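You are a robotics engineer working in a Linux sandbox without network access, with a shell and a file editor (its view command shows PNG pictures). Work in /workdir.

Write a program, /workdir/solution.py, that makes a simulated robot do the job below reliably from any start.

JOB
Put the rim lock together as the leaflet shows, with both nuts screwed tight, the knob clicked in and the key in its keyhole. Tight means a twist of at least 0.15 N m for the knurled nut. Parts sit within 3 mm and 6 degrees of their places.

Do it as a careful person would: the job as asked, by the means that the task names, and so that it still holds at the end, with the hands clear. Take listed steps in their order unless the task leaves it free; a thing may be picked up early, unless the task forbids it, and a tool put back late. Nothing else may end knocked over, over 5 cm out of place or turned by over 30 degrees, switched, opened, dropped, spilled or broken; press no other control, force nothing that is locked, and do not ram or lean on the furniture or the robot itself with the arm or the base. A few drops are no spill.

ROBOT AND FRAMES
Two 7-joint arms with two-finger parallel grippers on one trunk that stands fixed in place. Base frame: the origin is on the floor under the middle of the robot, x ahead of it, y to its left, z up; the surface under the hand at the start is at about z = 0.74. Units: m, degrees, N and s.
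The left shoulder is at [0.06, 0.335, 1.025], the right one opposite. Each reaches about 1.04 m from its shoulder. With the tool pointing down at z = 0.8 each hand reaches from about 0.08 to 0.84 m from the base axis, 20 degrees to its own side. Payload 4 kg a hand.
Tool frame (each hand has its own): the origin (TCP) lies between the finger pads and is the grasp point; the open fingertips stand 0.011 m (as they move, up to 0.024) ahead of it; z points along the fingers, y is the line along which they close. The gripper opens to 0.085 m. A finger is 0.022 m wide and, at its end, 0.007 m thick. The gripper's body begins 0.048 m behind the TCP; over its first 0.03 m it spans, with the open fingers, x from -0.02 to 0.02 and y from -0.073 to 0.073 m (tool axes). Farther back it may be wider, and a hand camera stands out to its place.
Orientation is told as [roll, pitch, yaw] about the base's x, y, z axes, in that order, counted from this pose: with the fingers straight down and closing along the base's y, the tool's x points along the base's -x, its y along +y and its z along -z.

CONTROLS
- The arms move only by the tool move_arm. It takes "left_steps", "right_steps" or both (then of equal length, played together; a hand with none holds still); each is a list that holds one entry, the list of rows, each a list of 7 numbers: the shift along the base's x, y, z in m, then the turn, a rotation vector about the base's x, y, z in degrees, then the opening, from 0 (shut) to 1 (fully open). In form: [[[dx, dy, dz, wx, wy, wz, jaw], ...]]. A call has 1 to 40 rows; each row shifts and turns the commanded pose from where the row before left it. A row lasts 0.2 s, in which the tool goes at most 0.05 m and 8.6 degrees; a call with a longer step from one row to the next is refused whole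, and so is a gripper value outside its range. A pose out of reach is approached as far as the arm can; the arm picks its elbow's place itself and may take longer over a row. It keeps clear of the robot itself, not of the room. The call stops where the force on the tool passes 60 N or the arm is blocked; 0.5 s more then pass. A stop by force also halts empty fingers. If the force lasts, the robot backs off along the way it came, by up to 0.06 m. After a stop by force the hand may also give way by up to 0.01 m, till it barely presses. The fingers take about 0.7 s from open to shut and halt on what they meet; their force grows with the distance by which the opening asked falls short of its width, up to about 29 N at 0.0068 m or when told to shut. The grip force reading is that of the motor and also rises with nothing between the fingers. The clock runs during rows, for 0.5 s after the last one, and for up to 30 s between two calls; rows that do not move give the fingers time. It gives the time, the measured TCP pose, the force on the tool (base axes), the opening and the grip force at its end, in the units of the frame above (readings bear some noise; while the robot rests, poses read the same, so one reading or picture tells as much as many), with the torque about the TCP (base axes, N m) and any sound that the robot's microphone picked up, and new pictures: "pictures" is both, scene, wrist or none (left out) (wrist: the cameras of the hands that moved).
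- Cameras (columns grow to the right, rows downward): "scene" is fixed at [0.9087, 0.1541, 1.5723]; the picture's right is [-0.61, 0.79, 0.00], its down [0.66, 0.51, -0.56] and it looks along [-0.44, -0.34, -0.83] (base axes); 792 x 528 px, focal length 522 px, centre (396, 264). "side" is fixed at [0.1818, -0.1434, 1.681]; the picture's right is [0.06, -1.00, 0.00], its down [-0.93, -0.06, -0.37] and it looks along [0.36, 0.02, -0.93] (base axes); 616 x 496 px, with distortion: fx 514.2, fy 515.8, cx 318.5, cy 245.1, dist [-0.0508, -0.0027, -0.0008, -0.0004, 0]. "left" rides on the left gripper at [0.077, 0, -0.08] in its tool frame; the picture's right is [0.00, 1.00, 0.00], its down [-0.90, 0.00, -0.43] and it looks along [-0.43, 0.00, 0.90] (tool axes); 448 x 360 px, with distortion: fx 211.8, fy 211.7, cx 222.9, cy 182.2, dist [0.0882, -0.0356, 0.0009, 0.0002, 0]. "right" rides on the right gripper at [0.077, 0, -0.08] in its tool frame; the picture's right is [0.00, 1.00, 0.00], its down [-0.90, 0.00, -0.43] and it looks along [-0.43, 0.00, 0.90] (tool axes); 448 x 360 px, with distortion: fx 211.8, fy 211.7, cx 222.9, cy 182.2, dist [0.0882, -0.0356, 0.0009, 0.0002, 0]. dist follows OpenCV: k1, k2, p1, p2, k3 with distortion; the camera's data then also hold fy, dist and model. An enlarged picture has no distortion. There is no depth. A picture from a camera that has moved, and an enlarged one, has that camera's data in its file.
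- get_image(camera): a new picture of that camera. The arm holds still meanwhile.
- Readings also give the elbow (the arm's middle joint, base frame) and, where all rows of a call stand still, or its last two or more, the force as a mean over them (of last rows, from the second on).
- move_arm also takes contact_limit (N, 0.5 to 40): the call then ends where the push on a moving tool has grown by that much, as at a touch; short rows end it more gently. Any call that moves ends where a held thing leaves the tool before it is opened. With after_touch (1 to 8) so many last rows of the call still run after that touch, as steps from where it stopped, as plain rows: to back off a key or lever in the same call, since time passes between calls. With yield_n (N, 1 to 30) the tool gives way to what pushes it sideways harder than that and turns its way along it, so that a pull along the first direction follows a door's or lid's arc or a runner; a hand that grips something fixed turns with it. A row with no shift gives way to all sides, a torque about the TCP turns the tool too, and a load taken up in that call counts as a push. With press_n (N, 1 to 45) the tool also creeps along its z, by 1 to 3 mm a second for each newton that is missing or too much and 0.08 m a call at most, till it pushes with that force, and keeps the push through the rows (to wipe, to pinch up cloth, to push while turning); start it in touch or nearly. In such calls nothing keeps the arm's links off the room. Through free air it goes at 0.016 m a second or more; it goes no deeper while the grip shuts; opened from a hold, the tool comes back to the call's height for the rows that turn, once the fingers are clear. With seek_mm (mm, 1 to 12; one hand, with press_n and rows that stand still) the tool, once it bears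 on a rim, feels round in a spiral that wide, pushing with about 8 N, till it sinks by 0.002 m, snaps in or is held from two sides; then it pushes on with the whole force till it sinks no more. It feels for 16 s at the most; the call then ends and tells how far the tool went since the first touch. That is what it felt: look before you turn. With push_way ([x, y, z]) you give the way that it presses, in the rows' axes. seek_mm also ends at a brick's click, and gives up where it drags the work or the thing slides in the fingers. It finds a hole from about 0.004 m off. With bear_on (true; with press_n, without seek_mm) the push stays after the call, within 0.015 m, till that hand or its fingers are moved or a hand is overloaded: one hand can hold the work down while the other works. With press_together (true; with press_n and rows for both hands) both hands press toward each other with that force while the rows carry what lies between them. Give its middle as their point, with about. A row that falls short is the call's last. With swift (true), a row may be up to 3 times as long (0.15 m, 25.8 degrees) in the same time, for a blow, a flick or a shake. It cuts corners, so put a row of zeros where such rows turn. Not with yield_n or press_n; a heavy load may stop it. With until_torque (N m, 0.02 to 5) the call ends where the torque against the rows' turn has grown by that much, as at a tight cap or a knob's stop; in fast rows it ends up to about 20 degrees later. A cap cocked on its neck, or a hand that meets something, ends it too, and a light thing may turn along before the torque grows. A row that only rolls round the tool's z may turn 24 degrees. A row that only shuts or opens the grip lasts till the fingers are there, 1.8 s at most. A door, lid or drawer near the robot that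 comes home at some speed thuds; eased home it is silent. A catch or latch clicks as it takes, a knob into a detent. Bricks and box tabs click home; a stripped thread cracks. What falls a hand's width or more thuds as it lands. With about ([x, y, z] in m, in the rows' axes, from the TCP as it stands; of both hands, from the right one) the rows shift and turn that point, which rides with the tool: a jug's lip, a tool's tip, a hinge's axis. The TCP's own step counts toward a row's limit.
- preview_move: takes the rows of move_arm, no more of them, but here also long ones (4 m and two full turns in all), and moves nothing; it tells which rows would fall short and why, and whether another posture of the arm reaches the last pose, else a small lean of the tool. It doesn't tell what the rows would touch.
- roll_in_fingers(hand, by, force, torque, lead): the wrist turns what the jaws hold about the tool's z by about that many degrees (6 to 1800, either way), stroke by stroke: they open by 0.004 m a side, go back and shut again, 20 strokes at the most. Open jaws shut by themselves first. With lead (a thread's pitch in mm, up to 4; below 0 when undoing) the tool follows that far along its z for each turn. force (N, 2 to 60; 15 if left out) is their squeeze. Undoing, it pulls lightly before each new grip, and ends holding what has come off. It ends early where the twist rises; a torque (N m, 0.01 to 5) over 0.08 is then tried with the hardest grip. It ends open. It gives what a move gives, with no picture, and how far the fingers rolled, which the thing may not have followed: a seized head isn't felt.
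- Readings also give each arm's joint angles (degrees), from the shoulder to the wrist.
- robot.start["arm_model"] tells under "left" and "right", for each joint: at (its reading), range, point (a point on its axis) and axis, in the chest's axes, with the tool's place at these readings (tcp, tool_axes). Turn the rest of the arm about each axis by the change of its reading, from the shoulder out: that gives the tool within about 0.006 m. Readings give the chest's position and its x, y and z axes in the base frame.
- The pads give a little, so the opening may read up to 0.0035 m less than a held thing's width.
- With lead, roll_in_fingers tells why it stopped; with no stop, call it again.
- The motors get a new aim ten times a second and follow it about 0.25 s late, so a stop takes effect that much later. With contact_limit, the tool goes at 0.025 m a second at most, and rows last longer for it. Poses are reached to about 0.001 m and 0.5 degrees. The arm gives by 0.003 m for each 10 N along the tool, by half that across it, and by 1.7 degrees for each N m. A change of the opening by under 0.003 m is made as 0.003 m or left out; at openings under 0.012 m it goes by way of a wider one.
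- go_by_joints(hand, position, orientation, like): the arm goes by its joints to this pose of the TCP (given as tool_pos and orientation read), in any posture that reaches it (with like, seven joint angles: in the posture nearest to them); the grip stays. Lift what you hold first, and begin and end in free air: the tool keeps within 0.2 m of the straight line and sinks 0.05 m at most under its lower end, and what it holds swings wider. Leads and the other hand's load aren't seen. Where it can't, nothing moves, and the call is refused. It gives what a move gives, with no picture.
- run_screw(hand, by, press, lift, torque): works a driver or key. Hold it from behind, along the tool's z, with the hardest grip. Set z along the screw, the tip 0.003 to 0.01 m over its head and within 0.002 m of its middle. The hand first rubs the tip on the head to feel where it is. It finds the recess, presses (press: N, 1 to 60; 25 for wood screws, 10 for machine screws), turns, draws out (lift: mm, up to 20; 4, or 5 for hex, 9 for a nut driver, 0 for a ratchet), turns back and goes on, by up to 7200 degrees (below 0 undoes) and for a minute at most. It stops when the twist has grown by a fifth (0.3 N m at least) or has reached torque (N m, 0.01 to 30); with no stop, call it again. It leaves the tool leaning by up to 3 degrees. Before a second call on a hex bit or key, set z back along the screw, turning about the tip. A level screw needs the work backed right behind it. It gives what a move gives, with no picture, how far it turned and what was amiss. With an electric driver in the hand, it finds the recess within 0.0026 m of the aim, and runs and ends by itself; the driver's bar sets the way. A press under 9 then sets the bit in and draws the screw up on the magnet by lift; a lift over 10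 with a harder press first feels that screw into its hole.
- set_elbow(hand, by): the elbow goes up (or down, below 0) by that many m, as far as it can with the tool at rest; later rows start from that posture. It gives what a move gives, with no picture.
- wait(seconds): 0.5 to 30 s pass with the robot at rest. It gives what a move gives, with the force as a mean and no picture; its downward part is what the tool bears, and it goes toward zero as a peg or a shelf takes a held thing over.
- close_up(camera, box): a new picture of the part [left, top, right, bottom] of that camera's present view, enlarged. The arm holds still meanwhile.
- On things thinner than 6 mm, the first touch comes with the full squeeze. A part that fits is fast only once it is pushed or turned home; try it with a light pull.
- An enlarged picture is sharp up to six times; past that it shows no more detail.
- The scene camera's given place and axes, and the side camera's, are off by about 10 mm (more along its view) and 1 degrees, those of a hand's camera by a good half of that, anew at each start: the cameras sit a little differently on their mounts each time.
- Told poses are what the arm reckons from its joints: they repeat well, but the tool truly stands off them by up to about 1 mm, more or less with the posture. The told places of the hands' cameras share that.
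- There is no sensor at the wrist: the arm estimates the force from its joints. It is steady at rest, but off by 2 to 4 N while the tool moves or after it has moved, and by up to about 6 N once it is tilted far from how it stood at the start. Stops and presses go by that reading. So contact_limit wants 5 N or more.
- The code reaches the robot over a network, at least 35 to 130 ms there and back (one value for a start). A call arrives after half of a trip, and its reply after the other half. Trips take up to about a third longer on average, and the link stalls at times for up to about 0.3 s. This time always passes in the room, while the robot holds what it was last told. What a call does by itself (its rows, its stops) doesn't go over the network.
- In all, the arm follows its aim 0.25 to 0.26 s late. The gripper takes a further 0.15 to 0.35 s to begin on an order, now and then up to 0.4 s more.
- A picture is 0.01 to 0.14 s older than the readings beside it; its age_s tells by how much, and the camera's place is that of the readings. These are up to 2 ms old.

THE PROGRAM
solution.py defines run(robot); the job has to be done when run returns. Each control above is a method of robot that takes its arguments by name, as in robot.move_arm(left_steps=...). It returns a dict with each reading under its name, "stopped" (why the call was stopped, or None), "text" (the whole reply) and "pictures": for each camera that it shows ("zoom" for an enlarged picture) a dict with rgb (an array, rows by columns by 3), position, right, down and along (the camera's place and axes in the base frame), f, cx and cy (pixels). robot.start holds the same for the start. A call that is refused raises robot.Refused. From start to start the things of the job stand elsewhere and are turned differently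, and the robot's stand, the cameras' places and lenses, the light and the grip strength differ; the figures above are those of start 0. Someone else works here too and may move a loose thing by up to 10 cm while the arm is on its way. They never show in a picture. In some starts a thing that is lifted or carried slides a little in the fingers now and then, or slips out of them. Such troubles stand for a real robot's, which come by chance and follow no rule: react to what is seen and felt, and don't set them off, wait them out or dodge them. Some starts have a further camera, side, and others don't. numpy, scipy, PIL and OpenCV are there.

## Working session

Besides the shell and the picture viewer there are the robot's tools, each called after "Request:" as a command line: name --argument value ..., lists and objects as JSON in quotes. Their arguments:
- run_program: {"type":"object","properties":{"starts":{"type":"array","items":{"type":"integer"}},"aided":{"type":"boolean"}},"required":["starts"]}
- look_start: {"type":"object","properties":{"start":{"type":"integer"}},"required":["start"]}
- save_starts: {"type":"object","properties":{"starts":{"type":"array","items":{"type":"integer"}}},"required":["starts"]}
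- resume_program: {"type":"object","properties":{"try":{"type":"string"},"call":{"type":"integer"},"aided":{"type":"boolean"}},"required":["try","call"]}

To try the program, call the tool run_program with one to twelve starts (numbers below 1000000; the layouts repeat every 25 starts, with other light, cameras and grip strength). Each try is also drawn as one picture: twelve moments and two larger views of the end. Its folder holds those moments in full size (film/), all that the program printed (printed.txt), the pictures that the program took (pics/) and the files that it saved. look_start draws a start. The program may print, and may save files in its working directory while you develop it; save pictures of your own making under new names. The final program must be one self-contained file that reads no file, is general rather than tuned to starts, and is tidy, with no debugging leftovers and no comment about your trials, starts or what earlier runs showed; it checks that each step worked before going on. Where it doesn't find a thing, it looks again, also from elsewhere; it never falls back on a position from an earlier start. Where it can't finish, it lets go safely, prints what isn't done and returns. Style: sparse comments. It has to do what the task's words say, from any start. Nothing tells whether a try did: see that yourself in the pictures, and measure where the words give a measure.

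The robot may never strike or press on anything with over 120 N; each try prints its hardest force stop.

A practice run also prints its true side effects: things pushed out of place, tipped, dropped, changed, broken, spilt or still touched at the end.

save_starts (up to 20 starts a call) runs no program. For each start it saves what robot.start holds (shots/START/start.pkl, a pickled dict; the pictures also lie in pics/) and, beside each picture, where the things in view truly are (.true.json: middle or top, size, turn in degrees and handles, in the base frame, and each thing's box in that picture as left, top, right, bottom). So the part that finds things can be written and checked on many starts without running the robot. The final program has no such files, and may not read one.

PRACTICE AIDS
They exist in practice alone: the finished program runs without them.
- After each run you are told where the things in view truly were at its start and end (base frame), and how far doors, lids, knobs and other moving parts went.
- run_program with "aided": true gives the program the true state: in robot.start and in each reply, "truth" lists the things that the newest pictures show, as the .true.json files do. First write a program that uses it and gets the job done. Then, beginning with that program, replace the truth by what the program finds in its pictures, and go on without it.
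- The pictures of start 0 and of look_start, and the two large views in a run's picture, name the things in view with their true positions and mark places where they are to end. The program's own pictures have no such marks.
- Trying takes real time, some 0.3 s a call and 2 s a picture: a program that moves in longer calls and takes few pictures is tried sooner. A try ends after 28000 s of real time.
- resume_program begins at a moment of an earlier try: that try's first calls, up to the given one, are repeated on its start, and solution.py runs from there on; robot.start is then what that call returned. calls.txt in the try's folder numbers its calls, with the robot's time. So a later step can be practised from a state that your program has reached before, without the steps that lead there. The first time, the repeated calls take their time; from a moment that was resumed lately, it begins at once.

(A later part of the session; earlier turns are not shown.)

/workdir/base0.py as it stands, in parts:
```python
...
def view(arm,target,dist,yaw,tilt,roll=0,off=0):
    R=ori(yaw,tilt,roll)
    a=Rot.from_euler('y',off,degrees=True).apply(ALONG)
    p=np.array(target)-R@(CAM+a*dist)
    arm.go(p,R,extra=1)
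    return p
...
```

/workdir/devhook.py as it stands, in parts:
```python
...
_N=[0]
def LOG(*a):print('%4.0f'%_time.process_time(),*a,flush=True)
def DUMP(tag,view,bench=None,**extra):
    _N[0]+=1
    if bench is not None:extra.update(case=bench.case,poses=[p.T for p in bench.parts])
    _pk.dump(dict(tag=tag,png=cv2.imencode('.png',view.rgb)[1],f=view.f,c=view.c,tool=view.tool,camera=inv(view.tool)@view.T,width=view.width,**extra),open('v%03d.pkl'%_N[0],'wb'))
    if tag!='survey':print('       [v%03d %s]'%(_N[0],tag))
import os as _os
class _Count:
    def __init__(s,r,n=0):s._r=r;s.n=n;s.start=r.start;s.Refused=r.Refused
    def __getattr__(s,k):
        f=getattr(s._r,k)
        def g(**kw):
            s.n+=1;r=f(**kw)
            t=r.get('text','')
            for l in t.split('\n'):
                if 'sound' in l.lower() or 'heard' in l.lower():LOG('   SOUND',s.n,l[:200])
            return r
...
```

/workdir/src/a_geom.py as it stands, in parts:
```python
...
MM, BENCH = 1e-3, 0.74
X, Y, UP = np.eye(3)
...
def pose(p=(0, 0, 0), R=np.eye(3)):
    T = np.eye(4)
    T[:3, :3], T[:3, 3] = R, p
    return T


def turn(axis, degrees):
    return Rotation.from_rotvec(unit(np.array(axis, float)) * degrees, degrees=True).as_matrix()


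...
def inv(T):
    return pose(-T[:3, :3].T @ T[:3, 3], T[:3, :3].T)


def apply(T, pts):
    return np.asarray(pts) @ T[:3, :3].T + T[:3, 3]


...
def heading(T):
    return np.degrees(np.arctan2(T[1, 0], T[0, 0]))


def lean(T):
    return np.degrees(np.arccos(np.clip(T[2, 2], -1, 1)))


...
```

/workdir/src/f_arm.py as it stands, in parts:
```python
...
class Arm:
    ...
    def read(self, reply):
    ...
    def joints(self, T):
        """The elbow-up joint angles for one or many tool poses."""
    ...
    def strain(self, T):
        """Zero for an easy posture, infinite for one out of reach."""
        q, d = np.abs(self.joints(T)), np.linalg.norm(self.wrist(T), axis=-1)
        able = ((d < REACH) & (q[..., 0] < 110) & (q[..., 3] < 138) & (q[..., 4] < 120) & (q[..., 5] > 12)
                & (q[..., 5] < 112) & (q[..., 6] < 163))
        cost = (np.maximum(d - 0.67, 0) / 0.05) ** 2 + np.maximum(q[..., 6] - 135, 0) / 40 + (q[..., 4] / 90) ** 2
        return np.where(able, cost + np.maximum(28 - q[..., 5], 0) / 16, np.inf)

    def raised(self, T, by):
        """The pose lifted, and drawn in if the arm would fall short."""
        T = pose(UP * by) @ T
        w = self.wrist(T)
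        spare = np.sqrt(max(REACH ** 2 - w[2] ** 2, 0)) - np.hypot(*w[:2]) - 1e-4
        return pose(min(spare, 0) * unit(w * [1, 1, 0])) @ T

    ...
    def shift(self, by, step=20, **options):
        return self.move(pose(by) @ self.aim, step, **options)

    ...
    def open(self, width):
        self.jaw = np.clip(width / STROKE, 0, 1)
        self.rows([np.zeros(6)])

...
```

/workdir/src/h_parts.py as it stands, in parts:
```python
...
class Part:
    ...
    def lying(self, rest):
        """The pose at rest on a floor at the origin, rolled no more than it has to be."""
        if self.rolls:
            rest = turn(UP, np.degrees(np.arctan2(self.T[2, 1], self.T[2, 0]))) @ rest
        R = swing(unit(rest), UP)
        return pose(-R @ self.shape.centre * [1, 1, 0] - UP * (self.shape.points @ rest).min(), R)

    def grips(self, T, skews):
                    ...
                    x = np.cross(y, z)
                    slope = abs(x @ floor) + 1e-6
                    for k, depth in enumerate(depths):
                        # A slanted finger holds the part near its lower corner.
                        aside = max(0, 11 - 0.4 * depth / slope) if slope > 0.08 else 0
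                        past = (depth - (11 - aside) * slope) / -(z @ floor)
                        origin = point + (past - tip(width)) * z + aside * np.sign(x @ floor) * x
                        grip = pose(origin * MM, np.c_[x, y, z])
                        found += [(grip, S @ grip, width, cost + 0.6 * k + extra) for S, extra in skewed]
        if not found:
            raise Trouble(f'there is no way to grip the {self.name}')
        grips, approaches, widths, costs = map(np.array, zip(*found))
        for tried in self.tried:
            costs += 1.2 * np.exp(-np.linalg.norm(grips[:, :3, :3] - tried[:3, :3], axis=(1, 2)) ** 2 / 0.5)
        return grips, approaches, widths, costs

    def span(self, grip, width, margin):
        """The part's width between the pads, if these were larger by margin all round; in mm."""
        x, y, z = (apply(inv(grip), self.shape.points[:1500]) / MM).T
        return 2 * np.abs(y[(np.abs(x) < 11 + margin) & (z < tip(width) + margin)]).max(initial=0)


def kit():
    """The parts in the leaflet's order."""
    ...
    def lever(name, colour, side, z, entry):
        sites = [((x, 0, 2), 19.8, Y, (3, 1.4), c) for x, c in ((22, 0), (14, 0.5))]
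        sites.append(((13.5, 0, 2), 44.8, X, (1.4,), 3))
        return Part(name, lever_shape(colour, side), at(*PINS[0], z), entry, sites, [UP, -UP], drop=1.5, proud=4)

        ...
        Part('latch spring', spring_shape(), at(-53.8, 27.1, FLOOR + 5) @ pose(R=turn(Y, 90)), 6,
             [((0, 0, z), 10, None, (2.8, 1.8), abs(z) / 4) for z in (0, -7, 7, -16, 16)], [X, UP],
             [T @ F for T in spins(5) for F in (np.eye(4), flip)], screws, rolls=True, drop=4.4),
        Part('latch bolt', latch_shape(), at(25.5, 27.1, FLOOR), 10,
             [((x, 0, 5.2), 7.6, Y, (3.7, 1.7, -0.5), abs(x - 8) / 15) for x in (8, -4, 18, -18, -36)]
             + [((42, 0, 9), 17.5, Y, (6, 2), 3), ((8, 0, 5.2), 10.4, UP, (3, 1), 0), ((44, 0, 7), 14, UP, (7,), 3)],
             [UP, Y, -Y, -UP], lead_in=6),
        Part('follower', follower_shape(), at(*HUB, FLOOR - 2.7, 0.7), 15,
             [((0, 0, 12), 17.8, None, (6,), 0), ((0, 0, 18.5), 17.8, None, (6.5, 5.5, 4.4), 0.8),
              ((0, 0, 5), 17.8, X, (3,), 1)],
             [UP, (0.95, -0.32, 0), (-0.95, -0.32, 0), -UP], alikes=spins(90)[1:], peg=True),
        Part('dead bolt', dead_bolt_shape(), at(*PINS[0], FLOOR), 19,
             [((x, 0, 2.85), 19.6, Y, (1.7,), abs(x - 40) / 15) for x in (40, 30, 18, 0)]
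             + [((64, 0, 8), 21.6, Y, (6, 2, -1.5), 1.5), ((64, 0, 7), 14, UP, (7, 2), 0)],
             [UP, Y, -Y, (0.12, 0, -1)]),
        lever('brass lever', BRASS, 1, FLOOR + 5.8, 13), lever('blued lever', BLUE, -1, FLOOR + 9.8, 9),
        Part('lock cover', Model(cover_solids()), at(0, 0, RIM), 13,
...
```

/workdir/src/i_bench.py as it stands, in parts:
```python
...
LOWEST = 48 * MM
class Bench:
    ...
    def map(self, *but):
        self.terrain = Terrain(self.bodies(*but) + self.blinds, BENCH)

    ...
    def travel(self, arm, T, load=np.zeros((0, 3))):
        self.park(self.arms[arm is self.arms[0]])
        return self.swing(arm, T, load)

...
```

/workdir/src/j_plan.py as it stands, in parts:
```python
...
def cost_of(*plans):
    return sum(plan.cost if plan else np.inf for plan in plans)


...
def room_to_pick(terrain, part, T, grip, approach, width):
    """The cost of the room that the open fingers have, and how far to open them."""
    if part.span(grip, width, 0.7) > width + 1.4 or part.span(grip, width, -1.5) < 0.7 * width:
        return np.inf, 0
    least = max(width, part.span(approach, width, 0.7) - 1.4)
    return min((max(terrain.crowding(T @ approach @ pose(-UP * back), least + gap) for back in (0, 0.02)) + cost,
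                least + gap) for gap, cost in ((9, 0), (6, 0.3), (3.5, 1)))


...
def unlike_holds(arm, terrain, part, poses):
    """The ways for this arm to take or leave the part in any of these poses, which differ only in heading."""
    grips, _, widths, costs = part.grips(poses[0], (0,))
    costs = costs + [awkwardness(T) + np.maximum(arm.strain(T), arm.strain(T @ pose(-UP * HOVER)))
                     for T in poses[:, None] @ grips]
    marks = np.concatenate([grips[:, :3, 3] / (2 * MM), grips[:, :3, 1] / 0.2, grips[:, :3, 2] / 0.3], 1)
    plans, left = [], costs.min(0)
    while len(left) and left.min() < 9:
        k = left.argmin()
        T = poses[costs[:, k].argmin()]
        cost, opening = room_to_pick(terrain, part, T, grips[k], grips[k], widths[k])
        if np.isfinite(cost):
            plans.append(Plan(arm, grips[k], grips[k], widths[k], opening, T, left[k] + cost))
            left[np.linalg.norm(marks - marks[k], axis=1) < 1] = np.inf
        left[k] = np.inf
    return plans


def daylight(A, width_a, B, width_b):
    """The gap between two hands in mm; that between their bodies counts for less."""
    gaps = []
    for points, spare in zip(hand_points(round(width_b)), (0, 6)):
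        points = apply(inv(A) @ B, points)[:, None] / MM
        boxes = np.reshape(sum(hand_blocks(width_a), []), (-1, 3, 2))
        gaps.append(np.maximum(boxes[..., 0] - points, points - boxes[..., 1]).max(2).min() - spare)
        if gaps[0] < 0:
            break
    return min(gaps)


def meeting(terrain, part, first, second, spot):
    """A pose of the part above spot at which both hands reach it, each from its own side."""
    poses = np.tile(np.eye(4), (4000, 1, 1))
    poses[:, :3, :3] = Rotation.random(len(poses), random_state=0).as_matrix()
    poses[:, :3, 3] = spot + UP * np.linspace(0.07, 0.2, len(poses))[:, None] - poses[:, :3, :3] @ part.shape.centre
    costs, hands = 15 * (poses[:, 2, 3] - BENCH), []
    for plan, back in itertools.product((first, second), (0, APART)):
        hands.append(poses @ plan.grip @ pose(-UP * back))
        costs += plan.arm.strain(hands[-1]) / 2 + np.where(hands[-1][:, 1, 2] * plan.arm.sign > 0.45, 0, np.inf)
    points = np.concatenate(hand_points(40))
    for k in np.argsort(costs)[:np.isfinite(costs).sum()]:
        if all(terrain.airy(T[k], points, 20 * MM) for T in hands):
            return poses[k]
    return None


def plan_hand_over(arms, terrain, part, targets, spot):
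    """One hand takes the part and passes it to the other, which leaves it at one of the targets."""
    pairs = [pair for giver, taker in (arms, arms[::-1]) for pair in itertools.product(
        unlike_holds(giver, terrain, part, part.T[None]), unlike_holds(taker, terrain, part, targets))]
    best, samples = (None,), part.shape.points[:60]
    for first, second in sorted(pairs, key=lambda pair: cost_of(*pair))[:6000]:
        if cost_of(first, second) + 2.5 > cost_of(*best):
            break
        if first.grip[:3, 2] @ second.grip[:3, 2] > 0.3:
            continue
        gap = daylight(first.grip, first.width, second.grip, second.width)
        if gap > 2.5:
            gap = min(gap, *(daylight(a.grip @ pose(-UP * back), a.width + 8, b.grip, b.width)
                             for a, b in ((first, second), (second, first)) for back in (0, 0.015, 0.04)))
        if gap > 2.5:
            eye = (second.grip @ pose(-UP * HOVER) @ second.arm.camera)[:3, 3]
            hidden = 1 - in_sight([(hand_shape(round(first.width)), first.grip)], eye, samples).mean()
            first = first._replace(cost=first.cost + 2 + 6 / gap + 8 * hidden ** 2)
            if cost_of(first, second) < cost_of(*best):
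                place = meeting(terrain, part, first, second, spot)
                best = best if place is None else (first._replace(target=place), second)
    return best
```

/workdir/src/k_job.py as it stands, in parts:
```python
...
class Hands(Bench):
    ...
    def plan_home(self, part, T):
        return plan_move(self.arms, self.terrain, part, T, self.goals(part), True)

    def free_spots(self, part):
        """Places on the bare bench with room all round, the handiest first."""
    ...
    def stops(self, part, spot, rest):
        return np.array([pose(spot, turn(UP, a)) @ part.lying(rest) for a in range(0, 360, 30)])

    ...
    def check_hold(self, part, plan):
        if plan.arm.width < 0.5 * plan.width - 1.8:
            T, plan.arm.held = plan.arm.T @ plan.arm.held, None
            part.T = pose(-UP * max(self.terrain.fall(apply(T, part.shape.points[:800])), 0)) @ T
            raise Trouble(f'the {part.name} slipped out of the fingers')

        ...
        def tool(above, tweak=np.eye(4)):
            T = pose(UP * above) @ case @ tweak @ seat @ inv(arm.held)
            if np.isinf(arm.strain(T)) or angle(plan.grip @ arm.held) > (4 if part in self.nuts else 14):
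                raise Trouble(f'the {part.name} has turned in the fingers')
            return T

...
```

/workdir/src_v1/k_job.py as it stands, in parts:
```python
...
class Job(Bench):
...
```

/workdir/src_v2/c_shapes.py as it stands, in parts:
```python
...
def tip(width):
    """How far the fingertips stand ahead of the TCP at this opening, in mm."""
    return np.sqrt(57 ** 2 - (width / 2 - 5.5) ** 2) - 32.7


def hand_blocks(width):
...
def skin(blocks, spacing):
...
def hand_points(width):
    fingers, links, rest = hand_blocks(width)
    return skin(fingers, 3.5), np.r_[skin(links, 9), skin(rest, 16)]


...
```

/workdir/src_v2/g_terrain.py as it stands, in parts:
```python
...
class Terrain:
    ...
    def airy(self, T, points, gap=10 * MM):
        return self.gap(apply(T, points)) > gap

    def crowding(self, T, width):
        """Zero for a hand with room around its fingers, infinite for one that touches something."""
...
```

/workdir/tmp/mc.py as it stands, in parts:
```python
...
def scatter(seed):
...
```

```bash
cd /workdir; python3 - <<'EOF'
def sub(f,a,b,n=1):
    s=open(f).read();assert s.count(a)>=1,(f,a);open(f,'w').write(s.replace(a,b) if n==0 else s.replace(a,b,n))
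f='src/j_plan.py'
s=open(f).read()
a=s.index('def daylight');b=s.index('def meeting')
s=s[:a]+'''def outside(points, T, blocks):
    """How far the nearest of these points is from the blocks of a hand at T, in mm."""
    points, boxes = apply(inv(T), points)[..., None, :] / MM, np.reshape(blocks, (-1, 3, 2))
    return np.maximum(boxes[..., 0] - points, points - boxes[..., 1]).max(-1).min((-1, -2))


def daylight(A, width_a, B, width_b):
    """The gap between two hands in mm; that between their bodies counts for less."""
    return min(outside(apply(B, points), A, sum(hand_blocks(width_a), [])) - spare
               for points, spare in zip(hand_points(round(width_b)), (0, 6)))


def pairings(firsts, seconds):
    """The pairs of holds whose fingertips keep apart."""
    def tips(plan):
        w, t = plan.width / 2, tip(plan.width)
        corners = itertools.product((-11, -4, 4, 11), (-w - 7, -w, w, w + 7), (t, t - 9, t - 25))
        return apply(plan.grip, np.array(list(corners)) * MM)

    points = np.array([tips(plan) for plan in seconds]).reshape(-1, 48, 3)
    for first in firsts:
        for k in np.flatnonzero(outside(points, first.grip, hand_blocks(first.width)[0][::2]) > 2.5):
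            yield first, seconds[k]


'''+s[b:]
s=s.replace("in itertools.product(\n        unlike","in pairings(\n        unlike").replace("[:6000]","[:3000]")
s=s.replace('''        if first.grip[:3, 2] @ second.grip[:3, 2] > 0.3:
            continue
''','')
s=s.replace("grips[:, :3, 1] / 0.2,","grips[:, :3, 1] / 0.4,")
open(f,'w').write(s)
sub('src/h_parts.py','(6.5, 5.5, 4.4), 0.8)','(6.5, 5.5, 4.4), 1.2)')
sub('src/h_parts.py','44.8, X, (1.4,), 3)','44.8, X, (1.4,), 2.2)')
EOF
export OMP_NUM_THREADS=1 OPENBLAS_NUM_THREADS=1; rm tmp/mc2_*; (for g in "0 2 4" "7 9"; do timeout 550 ./py tmp/mc2.py 1 $g > "tmp/mc2_${g// /_}.txt" 2>&1 & done; wait); cat tmp/mc2_*.txt | cut -c1-300
```

```text
1 0 [1. 0. 0.] pring:l 1.1 w10+9 t0/0 s0 [-3  0  0]>[1. 0. 0.] 1s
1 0 [0. 0. 1.] =pring:l 5.3 w10+9 t9/50 s0 [ 4 -1  6]>[ 0.6 -0.2  0.8] | =pring:r 1.9 w10+9 t42/9 s0 [ -1   0 -11]>[1. 0. 0.] | h103 gap4.4 | pring:l 1.1 w10+9 t0/0 s0 [-3  0  0]>[1. 0. 0.] 31s
1 2 [0. 0. 1.] lower:r 2.1 w18+9 t9/8 s0 [ 0  1 14]>[0. 0. 1.] 1s
1 2 [ 0.9 -0.3  0. ] ~lower:r 8.4 w18+9 t44/44 s0 [ 2 -1 10]>[0. 0. 1.] | lower:l 2.0 w18+9 t8/8 s0 [ 0  1 14]>[0. 0. 1.] 6s
1 2 [-0.9 -0.3  0. ] ~lower:r 8.4 w18+9 t44/44 s0 [-2 -1 10]>[0. 0. 1.] | lower:l 2.0 w18+9 t8/8 s0 [ 0  1 14]>[0. 0. 1.] 6s
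1 2 [ 0.  0. -1.] =lower:l 4.1 w18+9 t9/84 s0 [ 0 -4  6]>[-1.  -0.1 -0.1] | =lower:r 1.3 w18+9 t95/9 s0 [ 0  1 14]>[0. 0. 1.] | h146 gap6.7 | lower:l 2.0 w18+9 t8/8 s0 [ 0  1 14]>[0. 0. 1.] 9s
1 4 [0. 0. 1.] lever:l 3.0 w20+9 t0/0 s0 [22  0  1]>[0. 0. 1.] 0s
1 4 [ 0.  0. -1.] =lever:r 3.3 w20+9 t9/91 s0 [15  0  2]>[ 0.9 -0.3  0.2] | =lever:l 2.2 w45+9 t79/0 s0 [14  0  1]>[0. 0. 1.] | h122 gap10.0 | lever:r 2.8 w45+9 t0/0 s0 [14  0  1]>[0. 0. 1.] 4s
1 7 [0. 0. 1.] d nut:r 0.3 w25+9 t0/0 s0 [0 0 4]>[0. 0. 1.] 0s
1 7 [1. 0. 0.] =d nut:l 4.8 w14+9 t0/50 s0 [-6  0 -7]>[0.6 0.3 0.7] | =d nut:r 1.3 w25+9 t39/9 s0 [-8  2  9]>[0. 0. 1.] | h80 gap3.4 | d nut:r 0.3 w25+9 t0/0 s0 [0 0 4]>[0. 0. 1.] 16s
1 7 [ 0.  0. -1.] =d nut:r 4.8 w14+9 t26/77 s0 [ 6 -6 -1]>[-0.4  0.9  0.2] | =d nut:l 0.1 w25+9 t82/8 s0 [0 0 5]>[0. 0. 1.] | h133 gap6.5 | d nut:r 0.3 w25+9 t0/0 s0 [0 0 4]>[0. 0. 1.] 52s
1 9 [1.  0.  0.3]  knob:r 5.2 w44+9 t26/45 s0 [-9  0 49]>[0. 0. 1.] 0s
1 9 [0. 0. 1.]  knob:r 0.3 w44+9 t0/0 s0 [ 0  0 42]>[0. 0. 1.] 0s
1 9 [ 0.  0. -1.] ~ knob:l 0.9 w44+9 t0/0 s0 [ 0  0 69]>[ 0.  0. -1.] | ~ knob:r 0.9 w44+9 t0/0 s0 [ 0  0 69]>[ 0.  0. -1.] | ~ knob:r 0.9 w44+9 t0/0 s0 [ 0  0 69]>[ 0.  0. -1.] | ~ knob:r 0.9 w44+9 t0/0 s0 [ 0  0 69]>[ 0.  0. -1.] | ~ knob:r 0.9 w44+9 t0/0 s0 [ 0  0 69]>[ 0.  0. -1.] | ~ knob:r 0.9
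```

```bash
cd /workdir; python3 - <<'EOF'
def sub(f,a,b,n=1):
    s=open(f).read();assert s.count(a)>=1,(f,a);open(f,'w').write(s.replace(a,b) if n==0 else s.replace(a,b,n))
f='src/h_parts.py'
s=open(f).read()
a=s.index('    def span');b=s.index('def kit')
s=s[:a]+'''    def pinch(self, grip, width):
        """The part's width between the pads, and how far inside their rim they touch it; in mm."""
        x, y, z = (apply(inv(grip), self.shape.points[:2500]) / MM).T
        inside = np.minimum(11 - np.abs(x), tip(width) - z)
        y, inside = y[inside > -0.7], inside[inside > -0.7]
        if not len(y):
            return 0, 0
        return 2 * np.abs(y).max(), min(inside[side > side.max() - 0.5].max() for side in (y, -y))


'''+s[b:]
s=s.replace("cost + 0.6 * k + extra","cost + 0.4 * k + extra")
open(f,'w').write(s)
sub('src/j_plan.py','''    """The cost of the room that the open fingers have, and how far to open them."""
    if part.span(grip, width, 0.7) > width + 1.4 or part.span(grip, width, -1.5) < 0.7 * width:
        return np.inf, 0
    least = max(width, part.span(approach, width, 0.7) - 1.4)
    return min((max(terrain.crowding(T @ approach @ pose(-UP * back), least + gap) for back in (0, 0.02)) + cost,
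                least + gap) for gap, cost in ((9, 0), (6, 0.3), (3.5, 1)))
''','''    """The cost of a scant hold and of want of room for the open fingers; and how far to open them."""
    span, bite = part.pinch(grip, width)
    if not 0.7 * width < span < width + 1.4 or bite < 1.3:
        return np.inf, 0
    least = max(width, part.pinch(approach, width)[0] - 1.4)
    return min((max(terrain.crowding(T @ approach @ pose(-UP * back), least + gap) for back in (0, 0.02))
                + cost + 10 / bite ** 2, least + gap) for gap, cost in ((9, 0), (6, 0.3), (3.5, 1)))
''')
EOF
cat > tmp/t3.py <<'EOF'
from tmp.mc import *
b=scatter(1)
for p in b.parts[:9]:p.T=b.case@p.goal;p.placed=True
p=b.knob;p.T=pose(b.spot(45,-140))@p.lying(p.rests[2]);b.map(p)
spot=b.free_spots(p)[0];stops=b.stops(p,spot,p.rests[0]);print([round(cost_of(b.plan_home(p,T)),1) for T in stops])
A=unlike_holds(b.arms[0],b.terrain,p,p.T[None]);B=unlike_holds(b.arms[1],b.terrain,p,stops)
print(len(A),len(B),[(round(a.cost,1),a.width) for a in A[:5]+A[-5:]],[(round(a.cost,1),a.width) for a in B[:5]+B[-5:]])
P=list(pairings(A,B));print(len(P));P.sort(key=lambda q:cost_of(*q))
print([(round(cost_of(*q),1),q[0].width,q[1].width,round(daylight(q[0].grip,q[0].width,q[1].grip,q[1].width),1)) for q in P[::len(P)//30]])
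EOF
export OMP_NUM_THREADS=1 OPENBLAS_NUM_THREADS=1; ./py tmp/t3.py | sed 's/np.float64//g'
```

```text
[(5.0), (4.4), (4.6), (4.5), (4.5), (4.9), (4.8), (4.3), (4.3), (5.1), (4.6), (4.7)]
670 244 [((0.5), (44.0)), ((0.5), (44.0)), ((0.5), (44.0)), ((0.5), (44.0)), ((0.5), (44.0)), ((8.9), (10.7)), ((8.9), (10.7)), ((9.1), (10.7)), ((9.1), (10.7)), ((9.1), (10.7))] [((0.1), (44.0)), ((0.1), (44.0)), ((0.2), (44.0)), ((0.2), (44.0)), ((0.2), (44.0)), ((8.9), (44.0)), ((9.0), (44.0)), ((9.0), (44.0)), ((9.7), (44.0)), ((9.7), (44.0))]
108916
[((0.6), (44.0), (44.0), (-9.4)), ((4.5), (44.0), (44.0), (-11.6)), ((5.9), (44.0), (44.0), (-10.8)), ((6.6), (44.0), (44.0), (-11.2)), ((7.0), (10.7), (44.0), (19.8)), ((7.3), (10.7), (44.0), (23.8)), ((7.5), (10.7), (44.0), (21.3)), ((7.8), (10.7), (44.0), (21.5)), ((8.1), (10.7), (44.0), (22.1)), ((8.4), (10.7), (44.0), (25.4)), ((8.7), (10.7), (44.0), (23.6)), ((8.9), (10.7), (44.0), (25.5)), ((9.1), (10.7), (44.0), (8.6)), ((9.4), (10.7), (44.0), (21.4)), ((9.6), (10.7), (44.0), (18.6)), ((9.9), (10.7), (44.0), (28.7)), ((10.1), (10.7), (44.0), (26.9)), ((10.3), (10.7), (44.0), (19.4)), ((10.5), (10.7), (44.0), (29.7)), ((10.8), (10.7), (44.0), (17.1)), ((11.1), (10.7), (44.0), (-23.3)), ((11.4), (10.7), (44.0), (21.8)), ((11.7), (10.7), (44.0), (-24.7)), ((12.0), (10.7), (44.0), (20.1)), ((12.5), (10.7), (44.0), (25.2)), ((12.9), (10.7), (44.0), (-9.7)), ((13.4), (10.7), (44.0), (9.3)), ((14.1), (10.7), (44.0), (24.0)), ((14.8), (10.7), (44.0), (-8.6)), ((16.0), (10.7), (44.0), (18.1)), ((18.6), (10.7), (44.0), (23.9))]
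```

```bash
cd /workdir; python3 - <<'EOF'
def sub(f,a,b,n=1):
    s=open(f).read();assert s.count(a)>=1,(f,a);open(f,'w').write(s.replace(a,b) if n==0 else s.replace(a,b,n))
f='src/j_plan.py'
s=open(f).read()
a=s.index('def pairings');b=s.index('def meeting')
s=s[:a]+'''def pairings(firsts, seconds):
    """The pairs of holds in which the second's fingers keep off the first hand."""
    fingers = np.array([apply(plan.grip, skin(hand_blocks(plan.width)[0][::2], 12)) for plan in seconds])
    for first in firsts if seconds else []:
        pads, links, _ = hand_blocks(first.width)
        for k in np.flatnonzero(outside(fingers, first.grip, pads + links[:2]) > 2.5):
            yield first, seconds[k]


'''+s[b:]
open(f,'w').write(s)
sub('src/h_parts.py','''        y, inside = y[inside > -0.7], inside[inside > -0.7]
        if not len(y):
            return 0, 0
''','''        if inside.max() < 0 or z[np.abs(x) < 22].min() < -40:
            return 0, 0
        y, inside = y[inside > -0.7], inside[inside > -0.7]
''')
EOF
export OMP_NUM_THREADS=1 OPENBLAS_NUM_THREADS=1; rm tmp/mc2_*; (for g in "0 1 2 3 4" "7 9 10"; do timeout 550 ./py tmp/mc2.py 2 $g > "tmp/mc2_${g// /_}.txt" 2>&1 & done; wait); cat tmp/mc2_*.txt | cut -c1-260
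```

```text
2 0 [1. 0. 0.] pring:l 1.6 w10+9 t0/0 s0 [-3  0  0]>[1. 0. 0.] 1s
2 0 [0. 0. 1.] =pring:l 4.8 w10+9 t8/31 s0 [4 1 6]>[0.4 0.  0.9] | =pring:r 3.6 w10+9 t58/10 s0 [  0   0 -13]>[1. 0. 0.] | h75 gap7.1 | pring:l 1.4 w10+9 t0/0 s0 [-3  0  0]>[1. 0. 0.] 39s
2 1 [0. 0. 1.]  bolt:l 1.6 w8+9 t9/8 s0 [10  0  3]>[0. 0. 1.] 0s
2 1 [0. 1. 0.] = bolt:l 6.0 w14+9 t0/48 s0 [44 -7  7]>[-0.2  0.7  0.7] | = bolt:r 1.1 w8+9 t41/8 s0 [-2  0  3]>[0. 0. 1.] | h99 gap9.0 |  bolt:l 1.7 w8+9 t8/8 s0 [10  0  3]>[0. 0. 1.] 5s
2 1 [ 0. -1.  0.] = bolt:l 6.0 w14+9 t0/45 s0 [44  7  7]>[ 0.5 -0.7  0.5] | = bolt:r 1.1 w8+9 t63/8 s0 [-2  0  3]>[0. 0. 1.] | h80 gap9.0 |  bolt:l 1.7 w8+9 t8/8 s0 [10  0  3]>[0. 0. 1.] 5s
2 1 [ 0.  0. -1.] = bolt:l 3.3 w8+9 t0/87 s0 [18  0  9]>[0.2 1.  0. ] | = bolt:r 1.9 w8+9 t92/0 s0 [-18   0   2]>[0. 0. 1.] | h127 gap14.0 |  bolt:l 1.8 w8+9 t8/8 s0 [10  0  3]>[0. 0. 1.] 8s
2 2 [0. 0. 1.] lower:l 2.0 w18+9 t8/8 s0 [ 0  1 14]>[0. 0. 1.] 1s
2 2 [ 0.9 -0.3  0. ] ~lower:l 12.9 w18+4 t44/45 s0 [ 2 -1 10]>[0. 0. 1.] | lower:l 2.0 w18+9 t9/8 s0 [-1  1 14]>[0. 0. 1.] 8s
2 2 [-0.9 -0.3  0. ] ~lower:l 4.5 w18+9 t18/18 s0 [ 1  0 24]>[-0.9 -0.3  0. ] | ~lower:l 10.0 w18+9 t44/45 s0 [-2 -1 10]>[0. 0. 1.] | lower:l 2.2 w18+9 t8/8 s0 [ 0  1 14]>[0. 0. 1.] 29s
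2 2 [ 0.  0. -1.] =lower:l 4.6 w18+9 t9/84 s0 [0 4 6]>[-0.9 -0.4  0. ] | =lower:r 1.6 w18+9 t93/8 s0 [ 0 -1 14]>[0. 0. 1.] | h137 gap6.0 | lower:l 2.3 w18+9 t9/8 s0 [ 0  1 14]>[0. 0. 1.] 9s
2 3 [0. 0. 1.]  bolt:l 3.5 w20+9 t0/0 s0 [30  0  1]>[0. 0. 1.] 1s
2 3 [0. 1. 0.] = bolt:r 4.0 w14+9 t17/55 s0 [72  1  7]>[-0.2  0.5  0.8] | = bolt:l 3.4 w20+9 t32/9 s0 [7 0 3]>[0. 0. 1.] | h79 gap8.7 |  bolt:l 3.7 w20+9 t0/0 s0 [30  0  1]>[0. 0. 1.] 5s
2 3 [ 0. -1.  0.] = bolt:r 3.3 w14+9 t9/27 s0 [58  0  7]>[-0.2 -0.9  0.3] | = bolt:l 2.6 w20+9 t67/18 s0 [27  0  5]>[0. 0. 1.] | h99 gap10.4 |  bolt:l 3.7 w20+9 t0/0 s0 [30  0  1]>[0. 0. 1.] 7s
2 3 [ 0.1  0.  -1. ] = bolt:r 3.3 w20+9 t2/91 s0 [33  0  3]>[ 0.9 -0.3  0.2] | = bolt:l 1.7 w22+9 t88/9 s0 [65  0  4]>[0. 0. 1.] | h102 gap9.2 |  bolt:l 3.7 w20+9 t0/0 s0 [30  0  1]>[0. 0. 1.] 5s
2 4 [0. 0. 1.] lever:l 3.8 w20+9 t0/0 s0 [22  0  1]>[0. 0. 1.] 1s
2 4 [ 0.  0. -1.] =lever:l 4.3 w20+9 t9/88 s0 [15  0  2]>[ 0.6 -0.8  0.1] | =lever:r 3.6 w45+9 t78/9 s0 [14  7  2]>[0. 0. 1.] | h161 gap10.0 | lever:l 3.6 w20+9 t0/0 s0 [22  0  1]>[0. 0. 1.] 4s
2 7 [0. 0. 1.] d nut:l 2.0 w25+9 t0/0 s0 [0 0 8]>[0. 0. 1.] 1s
2 7 [1. 0. 0.] ~d nut:l 4.4 w25+6 t10/10 s0 [ 1  0 17]>[1. 0. 0.] | =d nut:l 5.4 w14+9 t0/50 s0 [-6  0 -7]>[0.6 0.3 0.7] | =d nut:r 1.9 w25+9 t39/8 s0 [-8  2  9]>[0. 0. 1.] | h80 gap3.4 | d nut:l 0.5 w25+9 t0/0 s0 [0 0 4]>[0. 0. 1.] 51s
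2 7 [ 0.  0. -1.] =d nut:l 5.3 w14+9 t8/86 s0 [ 3 -5  2]>[-0.9 -0.4  0. ] | =d nut:r 0.8 w25+9 t92/0 s0 [0 0 6]>[0. 0. 1.] | h135 gap4.1 | d nut:l 0.5 w25+9 t0/0 s0 [0 0 4]>[0. 0. 1.] 14s
2 9 [1.  0.  0.3] ~ knob:l 0.8 w44+9 t0/0 s0 [-10   0  55]>[1.  0.  0.3] |  knob:l 5.3 w44+9 t27/44 s0 [-9  1 49]>[0. 0. 1.] 2s
2 9 [0. 0. 1.]  knob:l 0.4 w44+9 t0/0 s0 [ 0  0 42]>[0. 0. 1.] 1s
2 9 [ 0.  0. -1.] = knob:l 7.4 w11+9 t0/55 s0 [ 0  0 16]>[-0.8 -0.2 -0.6] | = knob:r 0.2 w44+9 t62/8 s0 [13  0 52]>[-1.   0.   0.3] | h101 gap25.8 |  knob:l 4.7 w44+9 t26/44 s0 [ 9  0 49]>[0. 0. 1.] 19s
2 10 [0. 1. 0.] =r key:l 9.1 w6+4 t18/31 s0 [ 0  1 21]>[-0.2  0.7  0.7] | =r key:r 0.1 w4+9 t41/4 s0 [ 1  0 53]>[-0.1  0.   1. ] | h77 gap15.2 | r key:r 1.2 w4+9 t13/8 s0 [-1  0 53]>[0. 0. 1.] 2s
2 10 [ 0. -1.  0.] ~r key:l 6.2 w6+61 t9/9 s39 [ 0  1 33]>[ 0. -1.  0.] | =r key:l 4.4 w6+9 t0/53 s0 [ 0  3 29]>[-0.4 -0.6  0.7] | =r key:r 0.1 w4+9 t41/4 s0 [ 1  0 53]>[-0.1  0.   1. ] | h64 gap10.9 | r key:r 1.2 w4+9 t13/8 s0 [-1  0 53]>[0. 0. 1.] 12s
```

```bash
cd /workdir; python3 - <<'EOF'
s=open('devhook.py').read()
s=s.replace("def LOG(*a):print('%4.0f'%_time.process_time(),*a,flush=True)","""_LF=open('log.txt','w');_TR=[None];_print=print
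def LOG(*a):_print('%4.0f'%_time.process_time(),*a,flush=True,file=_LF)
def print(*a):
    LOG('!!',*a)
    if not str(a[0]).startswith('Trying'):_print(*a)
def TRUTH(name,c):
    L=[t for t in (_TR[0] or []) if t['name']==name]
    if L:return min(L,key=lambda t:np.linalg.norm(np.array(t['centre'])-c))""")
s=s.replace("width=view.width,**extra)","width=view.width,truth=_TR[0],**extra)")
s=s.replace("    if tag!='survey':print('       [v%03d %s]'%(_N[0],tag))","""    if tag!='survey':
        kind,name=tag.split(' ',1);e=''
        if 'held' in extra:
            T=view.tool@extra['held'][1];P=_K[extra['held'][0]];c=apply(T,P.shape.centre);t=TRUTH(name,c)
            if t:e='ERR tool %s tilt %.0f/%d yaw %.0f/%d'%((c-t['centre'])@view.tool[:3,:3]*1e3,lean(T),t['tilt'],heading(T),t['yaw'])
        elif bench is not None:
            P=next((p for p in bench.parts if p.name==name and not p.placed and p.T is not None),None);t=P and TRUTH(name,P.centre)
            if t:e='ERR %s tilt %.0f/%d yaw %.0f/%d'%((P.centre-t['centre'])*1e3,lean(P.T),t['tilt'],heading(P.T),t['yaw'])
        LOG('      [v%03d %s]'%(_N[0],tag),e)
_K=kit()""")
s=s.replace("            t=r.get('text','')","            t=r.get('text','')\n            if r.get('pictures'):_TR[0]=r.get('truth')")
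s+='''
DROPS=globals().get('DROPS',{})
_carry=Job.carry;_done=set()
def _sab(self,part,plan,target):
    i=self.parts.index(part);arm=plan.arm
    r=np.random.default_rng([i,int(abs(arm.robot.start['left_tool_pos'][0])*1e4),DROPS.get('seed',0)])
    if i not in _done and r.random()<DROPS.get(i,DROPS.get('all',0)):
        _done.add(i);B=pose(UP*.05)@target@inv(arm.held);f=r.uniform(.05,1)
        T=arm.tool(arm.joints(arm.aim)*(1-f)+f*arm.joints(B))
        T2=T@pose(R=turn([r.normal()*.3,1,0],r.uniform(-1,1)*DROPS.get('tilt',20)))
        T=T2 if np.isfinite(arm.strain(T2)) else T
        load=apply(arm.held,part.shape.points[:600]);pts=np.concatenate([*hand_points(40),load])
        while not(self.terrain.airy(T,pts,12*MM) and apply(T,pts)[:,2].min()>BENCH+LOWEST):T=arm.raised(T,.004)
        self.travel(arm,T,load);LOG('SABOTAGE',part.name,round(f,2),apply(inv(self.case)@arm.T@arm.held,part.shape.centre)*1e3)
        arm.open(arm.width+10);arm.shift(UP*.02);arm.open(0);self.check_hold(part,plan)
    _done.add(i)
    return _carry(self,part,plan,target)
Job.carry=_sab
'''
open('devhook.py','w').write(s)
EOF
echo "DROPS={'all':0.6,'seed':0,'tilt':25,6:0.3}" > tmp/opt.py; ./build tmp/opt.py devhook.py
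```

```text
1953 solution.py
```

Request:
run_program --starts '[5,9,4,6]' --aided true

```text
start 5: the program ran to its end; ended at 704 s after 332 calls; force stops 0; side effects: none; picture: runs/020_start5/film.png
truly, at the start (base frame, m): latch bolt middle [0.376, -0.252, 0.747], turned 138.0 degrees; latch spring middle [0.521, -0.111, 0.753], turned -129.0 degrees; follower middle [0.641, 0.072, 0.748], turned -88.0 degrees; dead bolt middle [0.378, -0.105, 0.747], turned -81.0 degrees; brass lever middle [0.519, 0.201, 0.759], turned -90.0 degrees; blued lever middle [0.557, 0.201, 0.759], turned -90.0 degrees; lock cover middle [0.404, 0.22, 0.747], turned -141.0 degrees; door key middle [0.583, -0.183, 0.784], turned -90.0 degrees; knurled nut middle [0.456, -0.096, 0.746], turned -50.0 degrees; knurled nut middle [0.612, 0.143, 0.754], turned -49.0 degrees; door knob middle [0.5, 0.031, 0.787], turned -100.0 degrees; oak peg middle [0.42, 0.333, 0.767], turned -90.0 degrees; door board middle [0.512, 0.37, 0.781], turned -90.0 degrees; oak peg middle [0.42, 0.371, 0.767], turned -90.0 degrees; door board middle [0.552, 0.37, 0.781], turned -90.0 degrees; oak peg middle [0.42, 0.409, 0.767], turned -90.0 degrees
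truly, at the end (base frame, m): latch bolt middle [0.582, -0.014, 0.762], turned -90.0 degrees; latch spring middle [0.584, 0.066, 0.76], turned 89.0 degrees; follower middle [0.681, -0.037, 0.748], turned -168.0 degrees; dead bolt middle [0.378, -0.105, 0.747], turned -81.0 degrees; brass lever middle [0.519, 0.201, 0.759], turned -90.0 degrees; blued lever middle [0.557, 0.201, 0.759], turned -90.0 degrees; lock cover middle [0.404, 0.22, 0.747], turned -141.0 degrees; door key middle [0.583, -0.183, 0.784], turned -90.0 degrees; knurled nut middle [0.456, -0.096, 0.746], turned -50.0 degrees; knurled nut middle [0.612, 0.143, 0.754], turned -49.0 degrees; door knob middle [0.5, 0.031, 0.787], turned -100.0 degrees; door stile middle [0.377, 0.69, 0.76], turned -90.0 degrees; oak peg middle [0.42, 0.409, 0.767], turned -90.0 degrees; door stile middle [0.437, 0.69, 0.76], turned -90.0 degrees; oak peg middle [0.42, 0.371, 0.767], turned -90.0 degrees; setting plate middle [0.494, -0.65, 0.761], turned -90.0 degrees
Giving up: the follower could not be put in its place.
Not in place: follower, dead bolt, brass lever, blued lever, lock cover, knurled nut, knurled nut, door knob, door key.

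start 9: the program ran to its end; ended at 599 s after 272 calls; force stops 0; side effects: none; picture: runs/020_start9/film.png
truly, at the start (base frame, m): latch bolt middle [0.516, -0.273, 0.747], turned 47.0 degrees; latch spring middle [0.559, 0.173, 0.745], turned 129.0 degrees; follower middle [0.627, 0.162, 0.75], turned -116.0 degrees; dead bolt middle [0.48, -0.136, 0.747], turned -112.0 degrees; brass lever middle [0.62, 0.1, 0.759], turned -90.0 degrees; blued lever middle [0.658, 0.1, 0.759], turned -90.0 degrees; lock cover middle [0.504, 0.066, 0.747], turned -165.0 degrees; door key middle [0.683, -0.284, 0.784], turned -90.0 degrees; knurled nut middle [0.724, -0.165, 0.749], turned -150.0 degrees; knurled nut middle [0.773, -0.228, 0.746], turned -109.0 degrees; door knob middle [0.575, -0.094, 0.755], turned 64.0 degrees; oak peg middle [0.52, 0.233, 0.767], turned -90.0 degrees; oak peg middle [0.52, 0.271, 0.767], turned -90.0 degrees; oak peg middle [0.52, 0.309, 0.767], turned -90.0 degrees; door board middle [0.612, 0.27, 0.781], turned -90.0 degrees; door board middle [0.652, 0.27, 0.781], turned -90.0 degrees
truly, at the end (base frame, m): latch bolt middle [0.516, -0.273, 0.747], turned 47.0 degrees; latch spring middle [0.701, -0.076, 0.76], turned -90.0 degrees; follower middle [0.627, 0.162, 0.75], turned -116.0 degrees; dead bolt middle [0.48, -0.136, 0.747], turned -112.0 degrees; brass lever middle [0.62, 0.1, 0.759], turned -90.0 degrees; blued lever middle [0.658, 0.1, 0.759], turned -90.0 degrees; lock cover middle [0.504, 0.066, 0.747], turned -165.0 degrees; door key middle [0.683, -0.284, 0.784], turned -90.0 degrees; knurled nut middle [0.724, -0.165, 0.749], turned -150.0 degrees; knurled nut middle [0.773, -0.228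, 0.746], turned -109.0 degrees; door knob middle [0.575, -0.094, 0.755], turned 64.0 degrees; door stile middle [0.477, 0.59, 0.76], turned -90.0 degrees; door stile middle [0.537, 0.59, 0.76], turned -90.0 degrees; oak peg middle [0.52, 0.309, 0.767], turned -90.0 degrees
Giving up: the latch spring could not be put in its place.
Not in place: latch spring, latch bolt, follower, dead bolt, brass lever, blued lever, lock cover, knurled nut, knurled nut, door knob, door key.

start 4: the program ran to its end; ended at 2645 s after 1714 calls; force stops 0; side effects: none; picture: runs/020_start4/film.png
truly, at the start (base frame, m): latch bolt middle [0.415, -0.294, 0.747], turned 161.0 degrees; latch spring middle [0.602, 0.167, 0.745], turned -47.0 degrees; follower middle [0.606, 0.046, 0.759], turned 104.0 degrees; dead bolt middle [0.672, -0.282, 0.747], turned 69.0 degrees; brass lever middle [0.519, 0.101, 0.759], turned -90.0 degrees; blued lever middle [0.557, 0.101, 0.759], turned -90.0 degrees; lock cover middle [0.404, 0.0, 0.747], turned 170.0 degrees; door key middle [0.583, -0.283, 0.784], turned -90.0 degrees; knurled nut middle [0.441, -0.143, 0.746], turned -109.0 degrees; knurled nut middle [0.446, -0.219, 0.746], turned 69.0 degrees; door knob middle [0.689, -0.073, 0.755], turned 43.0 degrees; oak peg middle [0.42, 0.233, 0.767], turned -90.0 degrees; door board middle [0.512, 0.27, 0.781], turned -90.0 degrees; oak peg middle [0.42, 0.271, 0.767], turned -90.0 degrees; door board middle [0.552, 0.27, 0.781], turned -90.0 degrees; oak peg middle [0.42, 0.309, 0.767], turned -90.0 degrees
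truly, at the end (base frame, m): latch bolt middle [0.582, -0.113, 0.762], turned -91.0 degrees; latch spring middle [0.584, -0.034, 0.76], turned -90.0 degrees; follower middle [0.564, -0.066, 0.762], turned -90.0 degrees; dead bolt middle [0.533, -0.122, 0.762], turned -90.0 degrees; brass lever middle [0.533, -0.104, 0.762], turned -90.0 degrees; blued lever middle [0.534, -0.103, 0.766], turned -90.0 degrees; lock cover middle [0.558, -0.09, 0.783], turned -90.0 degrees; door key middle [0.583, -0.258, 0.782], turned -90.0 degrees; knurled nut middle [0.523, -0.032, 0.784], turned -71.0 degrees; knurled nut middle [0.559, -0.148, 0.784], turned 37.0 degrees; door knob middle [0.559, -0.066, 0.796], turned 179.0 degrees; door stile middle [0.377, 0.59, 0.76], turned -90.0 degrees; door stile middle [0.437, 0.59, 0.76], turned -90.0 degrees; oak peg middle [0.42, 0.309, 0.767], turned -90.0 degrees; setting plate middle [0.494, -0.75, 0.761], turned -90.0 degrees; oak peg middle [0.42, 0.271, 0.767], turned -90.0 degrees
Giving up: the door key could not be put in its place.
Not in place: door key.

start 6: the program ran to its end; ended at 2047 s after 1875 calls; force stops 0; side effects: none; picture: runs/020_start6/film.png
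truly, at the start (base frame, m): latch bolt middle [0.673, 0.037, 0.747], turned 91.0 degrees; latch spring middle [0.67, 0.308, 0.745], turned 104.0 degrees; follower middle [0.414, -0.052, 0.75], turned 78.0 degrees; dead bolt middle [0.388, 0.101, 0.747], turned 137.0 degrees; brass lever middle [0.519, 0.251, 0.759], turned -90.0 degrees; blued lever middle [0.557, 0.251, 0.759], turned -90.0 degrees; lock cover middle [0.402, 0.26, 0.747], turned -112.0 degrees; door key middle [0.583, -0.133, 0.784], turned -90.0 degrees; knurled nut middle [0.664, 0.165, 0.746], turned 41.0 degrees; knurled nut middle [0.386, -0.097, 0.746], turned -123.0 degrees; door knob middle [0.674, -0.152, 0.755], turned 96.0 degrees; door board middle [0.512, 0.42, 0.781], turned -90.0 degrees; door board middle [0.552, 0.42, 0.781], turned -90.0 degrees; door board middle [0.592, 0.42, 0.781], turned -90.0 degrees; door board middle [0.632, 0.42, 0.781], turned -90.0 degrees; oak peg middle [0.42, 0.383, 0.767], turned -90.0 degrees
truly, at the end (base frame, m): latch bolt middle [0.638, 0.04, 0.766], turned 12.0 degrees; latch spring middle [0.584, 0.115, 0.76], turned 90.0 degrees; follower middle [0.414, -0.052, 0.75], turned 78.0 degrees; dead bolt middle [0.388, 0.101, 0.747], turned 137.0 degrees; brass lever middle [0.519, 0.251, 0.759], turned -90.0 degrees; blued lever middle [0.557, 0.251, 0.759], turned -90.0 degrees; lock cover middle [0.402, 0.26, 0.747], turned -112.0 degrees; door key middle [0.583, -0.133, 0.784], turned -90.0 degrees; knurled nut middle [0.664, 0.165, 0.746], turned 41.0 degrees; knurled nut middle [0.386, -0.097, 0.746], turned -123.0 degrees; door knob middle [0.674, -0.152, 0.755], turned 96.0 degrees; oak peg middle [0.42, 0.459, 0.767], turned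 -90.0 degrees; oak peg middle [0.42, 0.421, 0.767], turned -90.0 degrees; setting plate middle [0.494, -0.6, 0.761], turned -90.0 degrees; oak peg middle [0.42, 0.383, 0.767], turned -90.0 degrees; drum clamp plate middle [0.494, -0.652, 0.762], turned -90.0 degrees
Giving up: the latch bolt could not be put in its place.
Not in place: latch bolt, follower, dead bolt, brass lever, blued lever, lock cover, knurled nut, knurled nut, door knob, door key.
```

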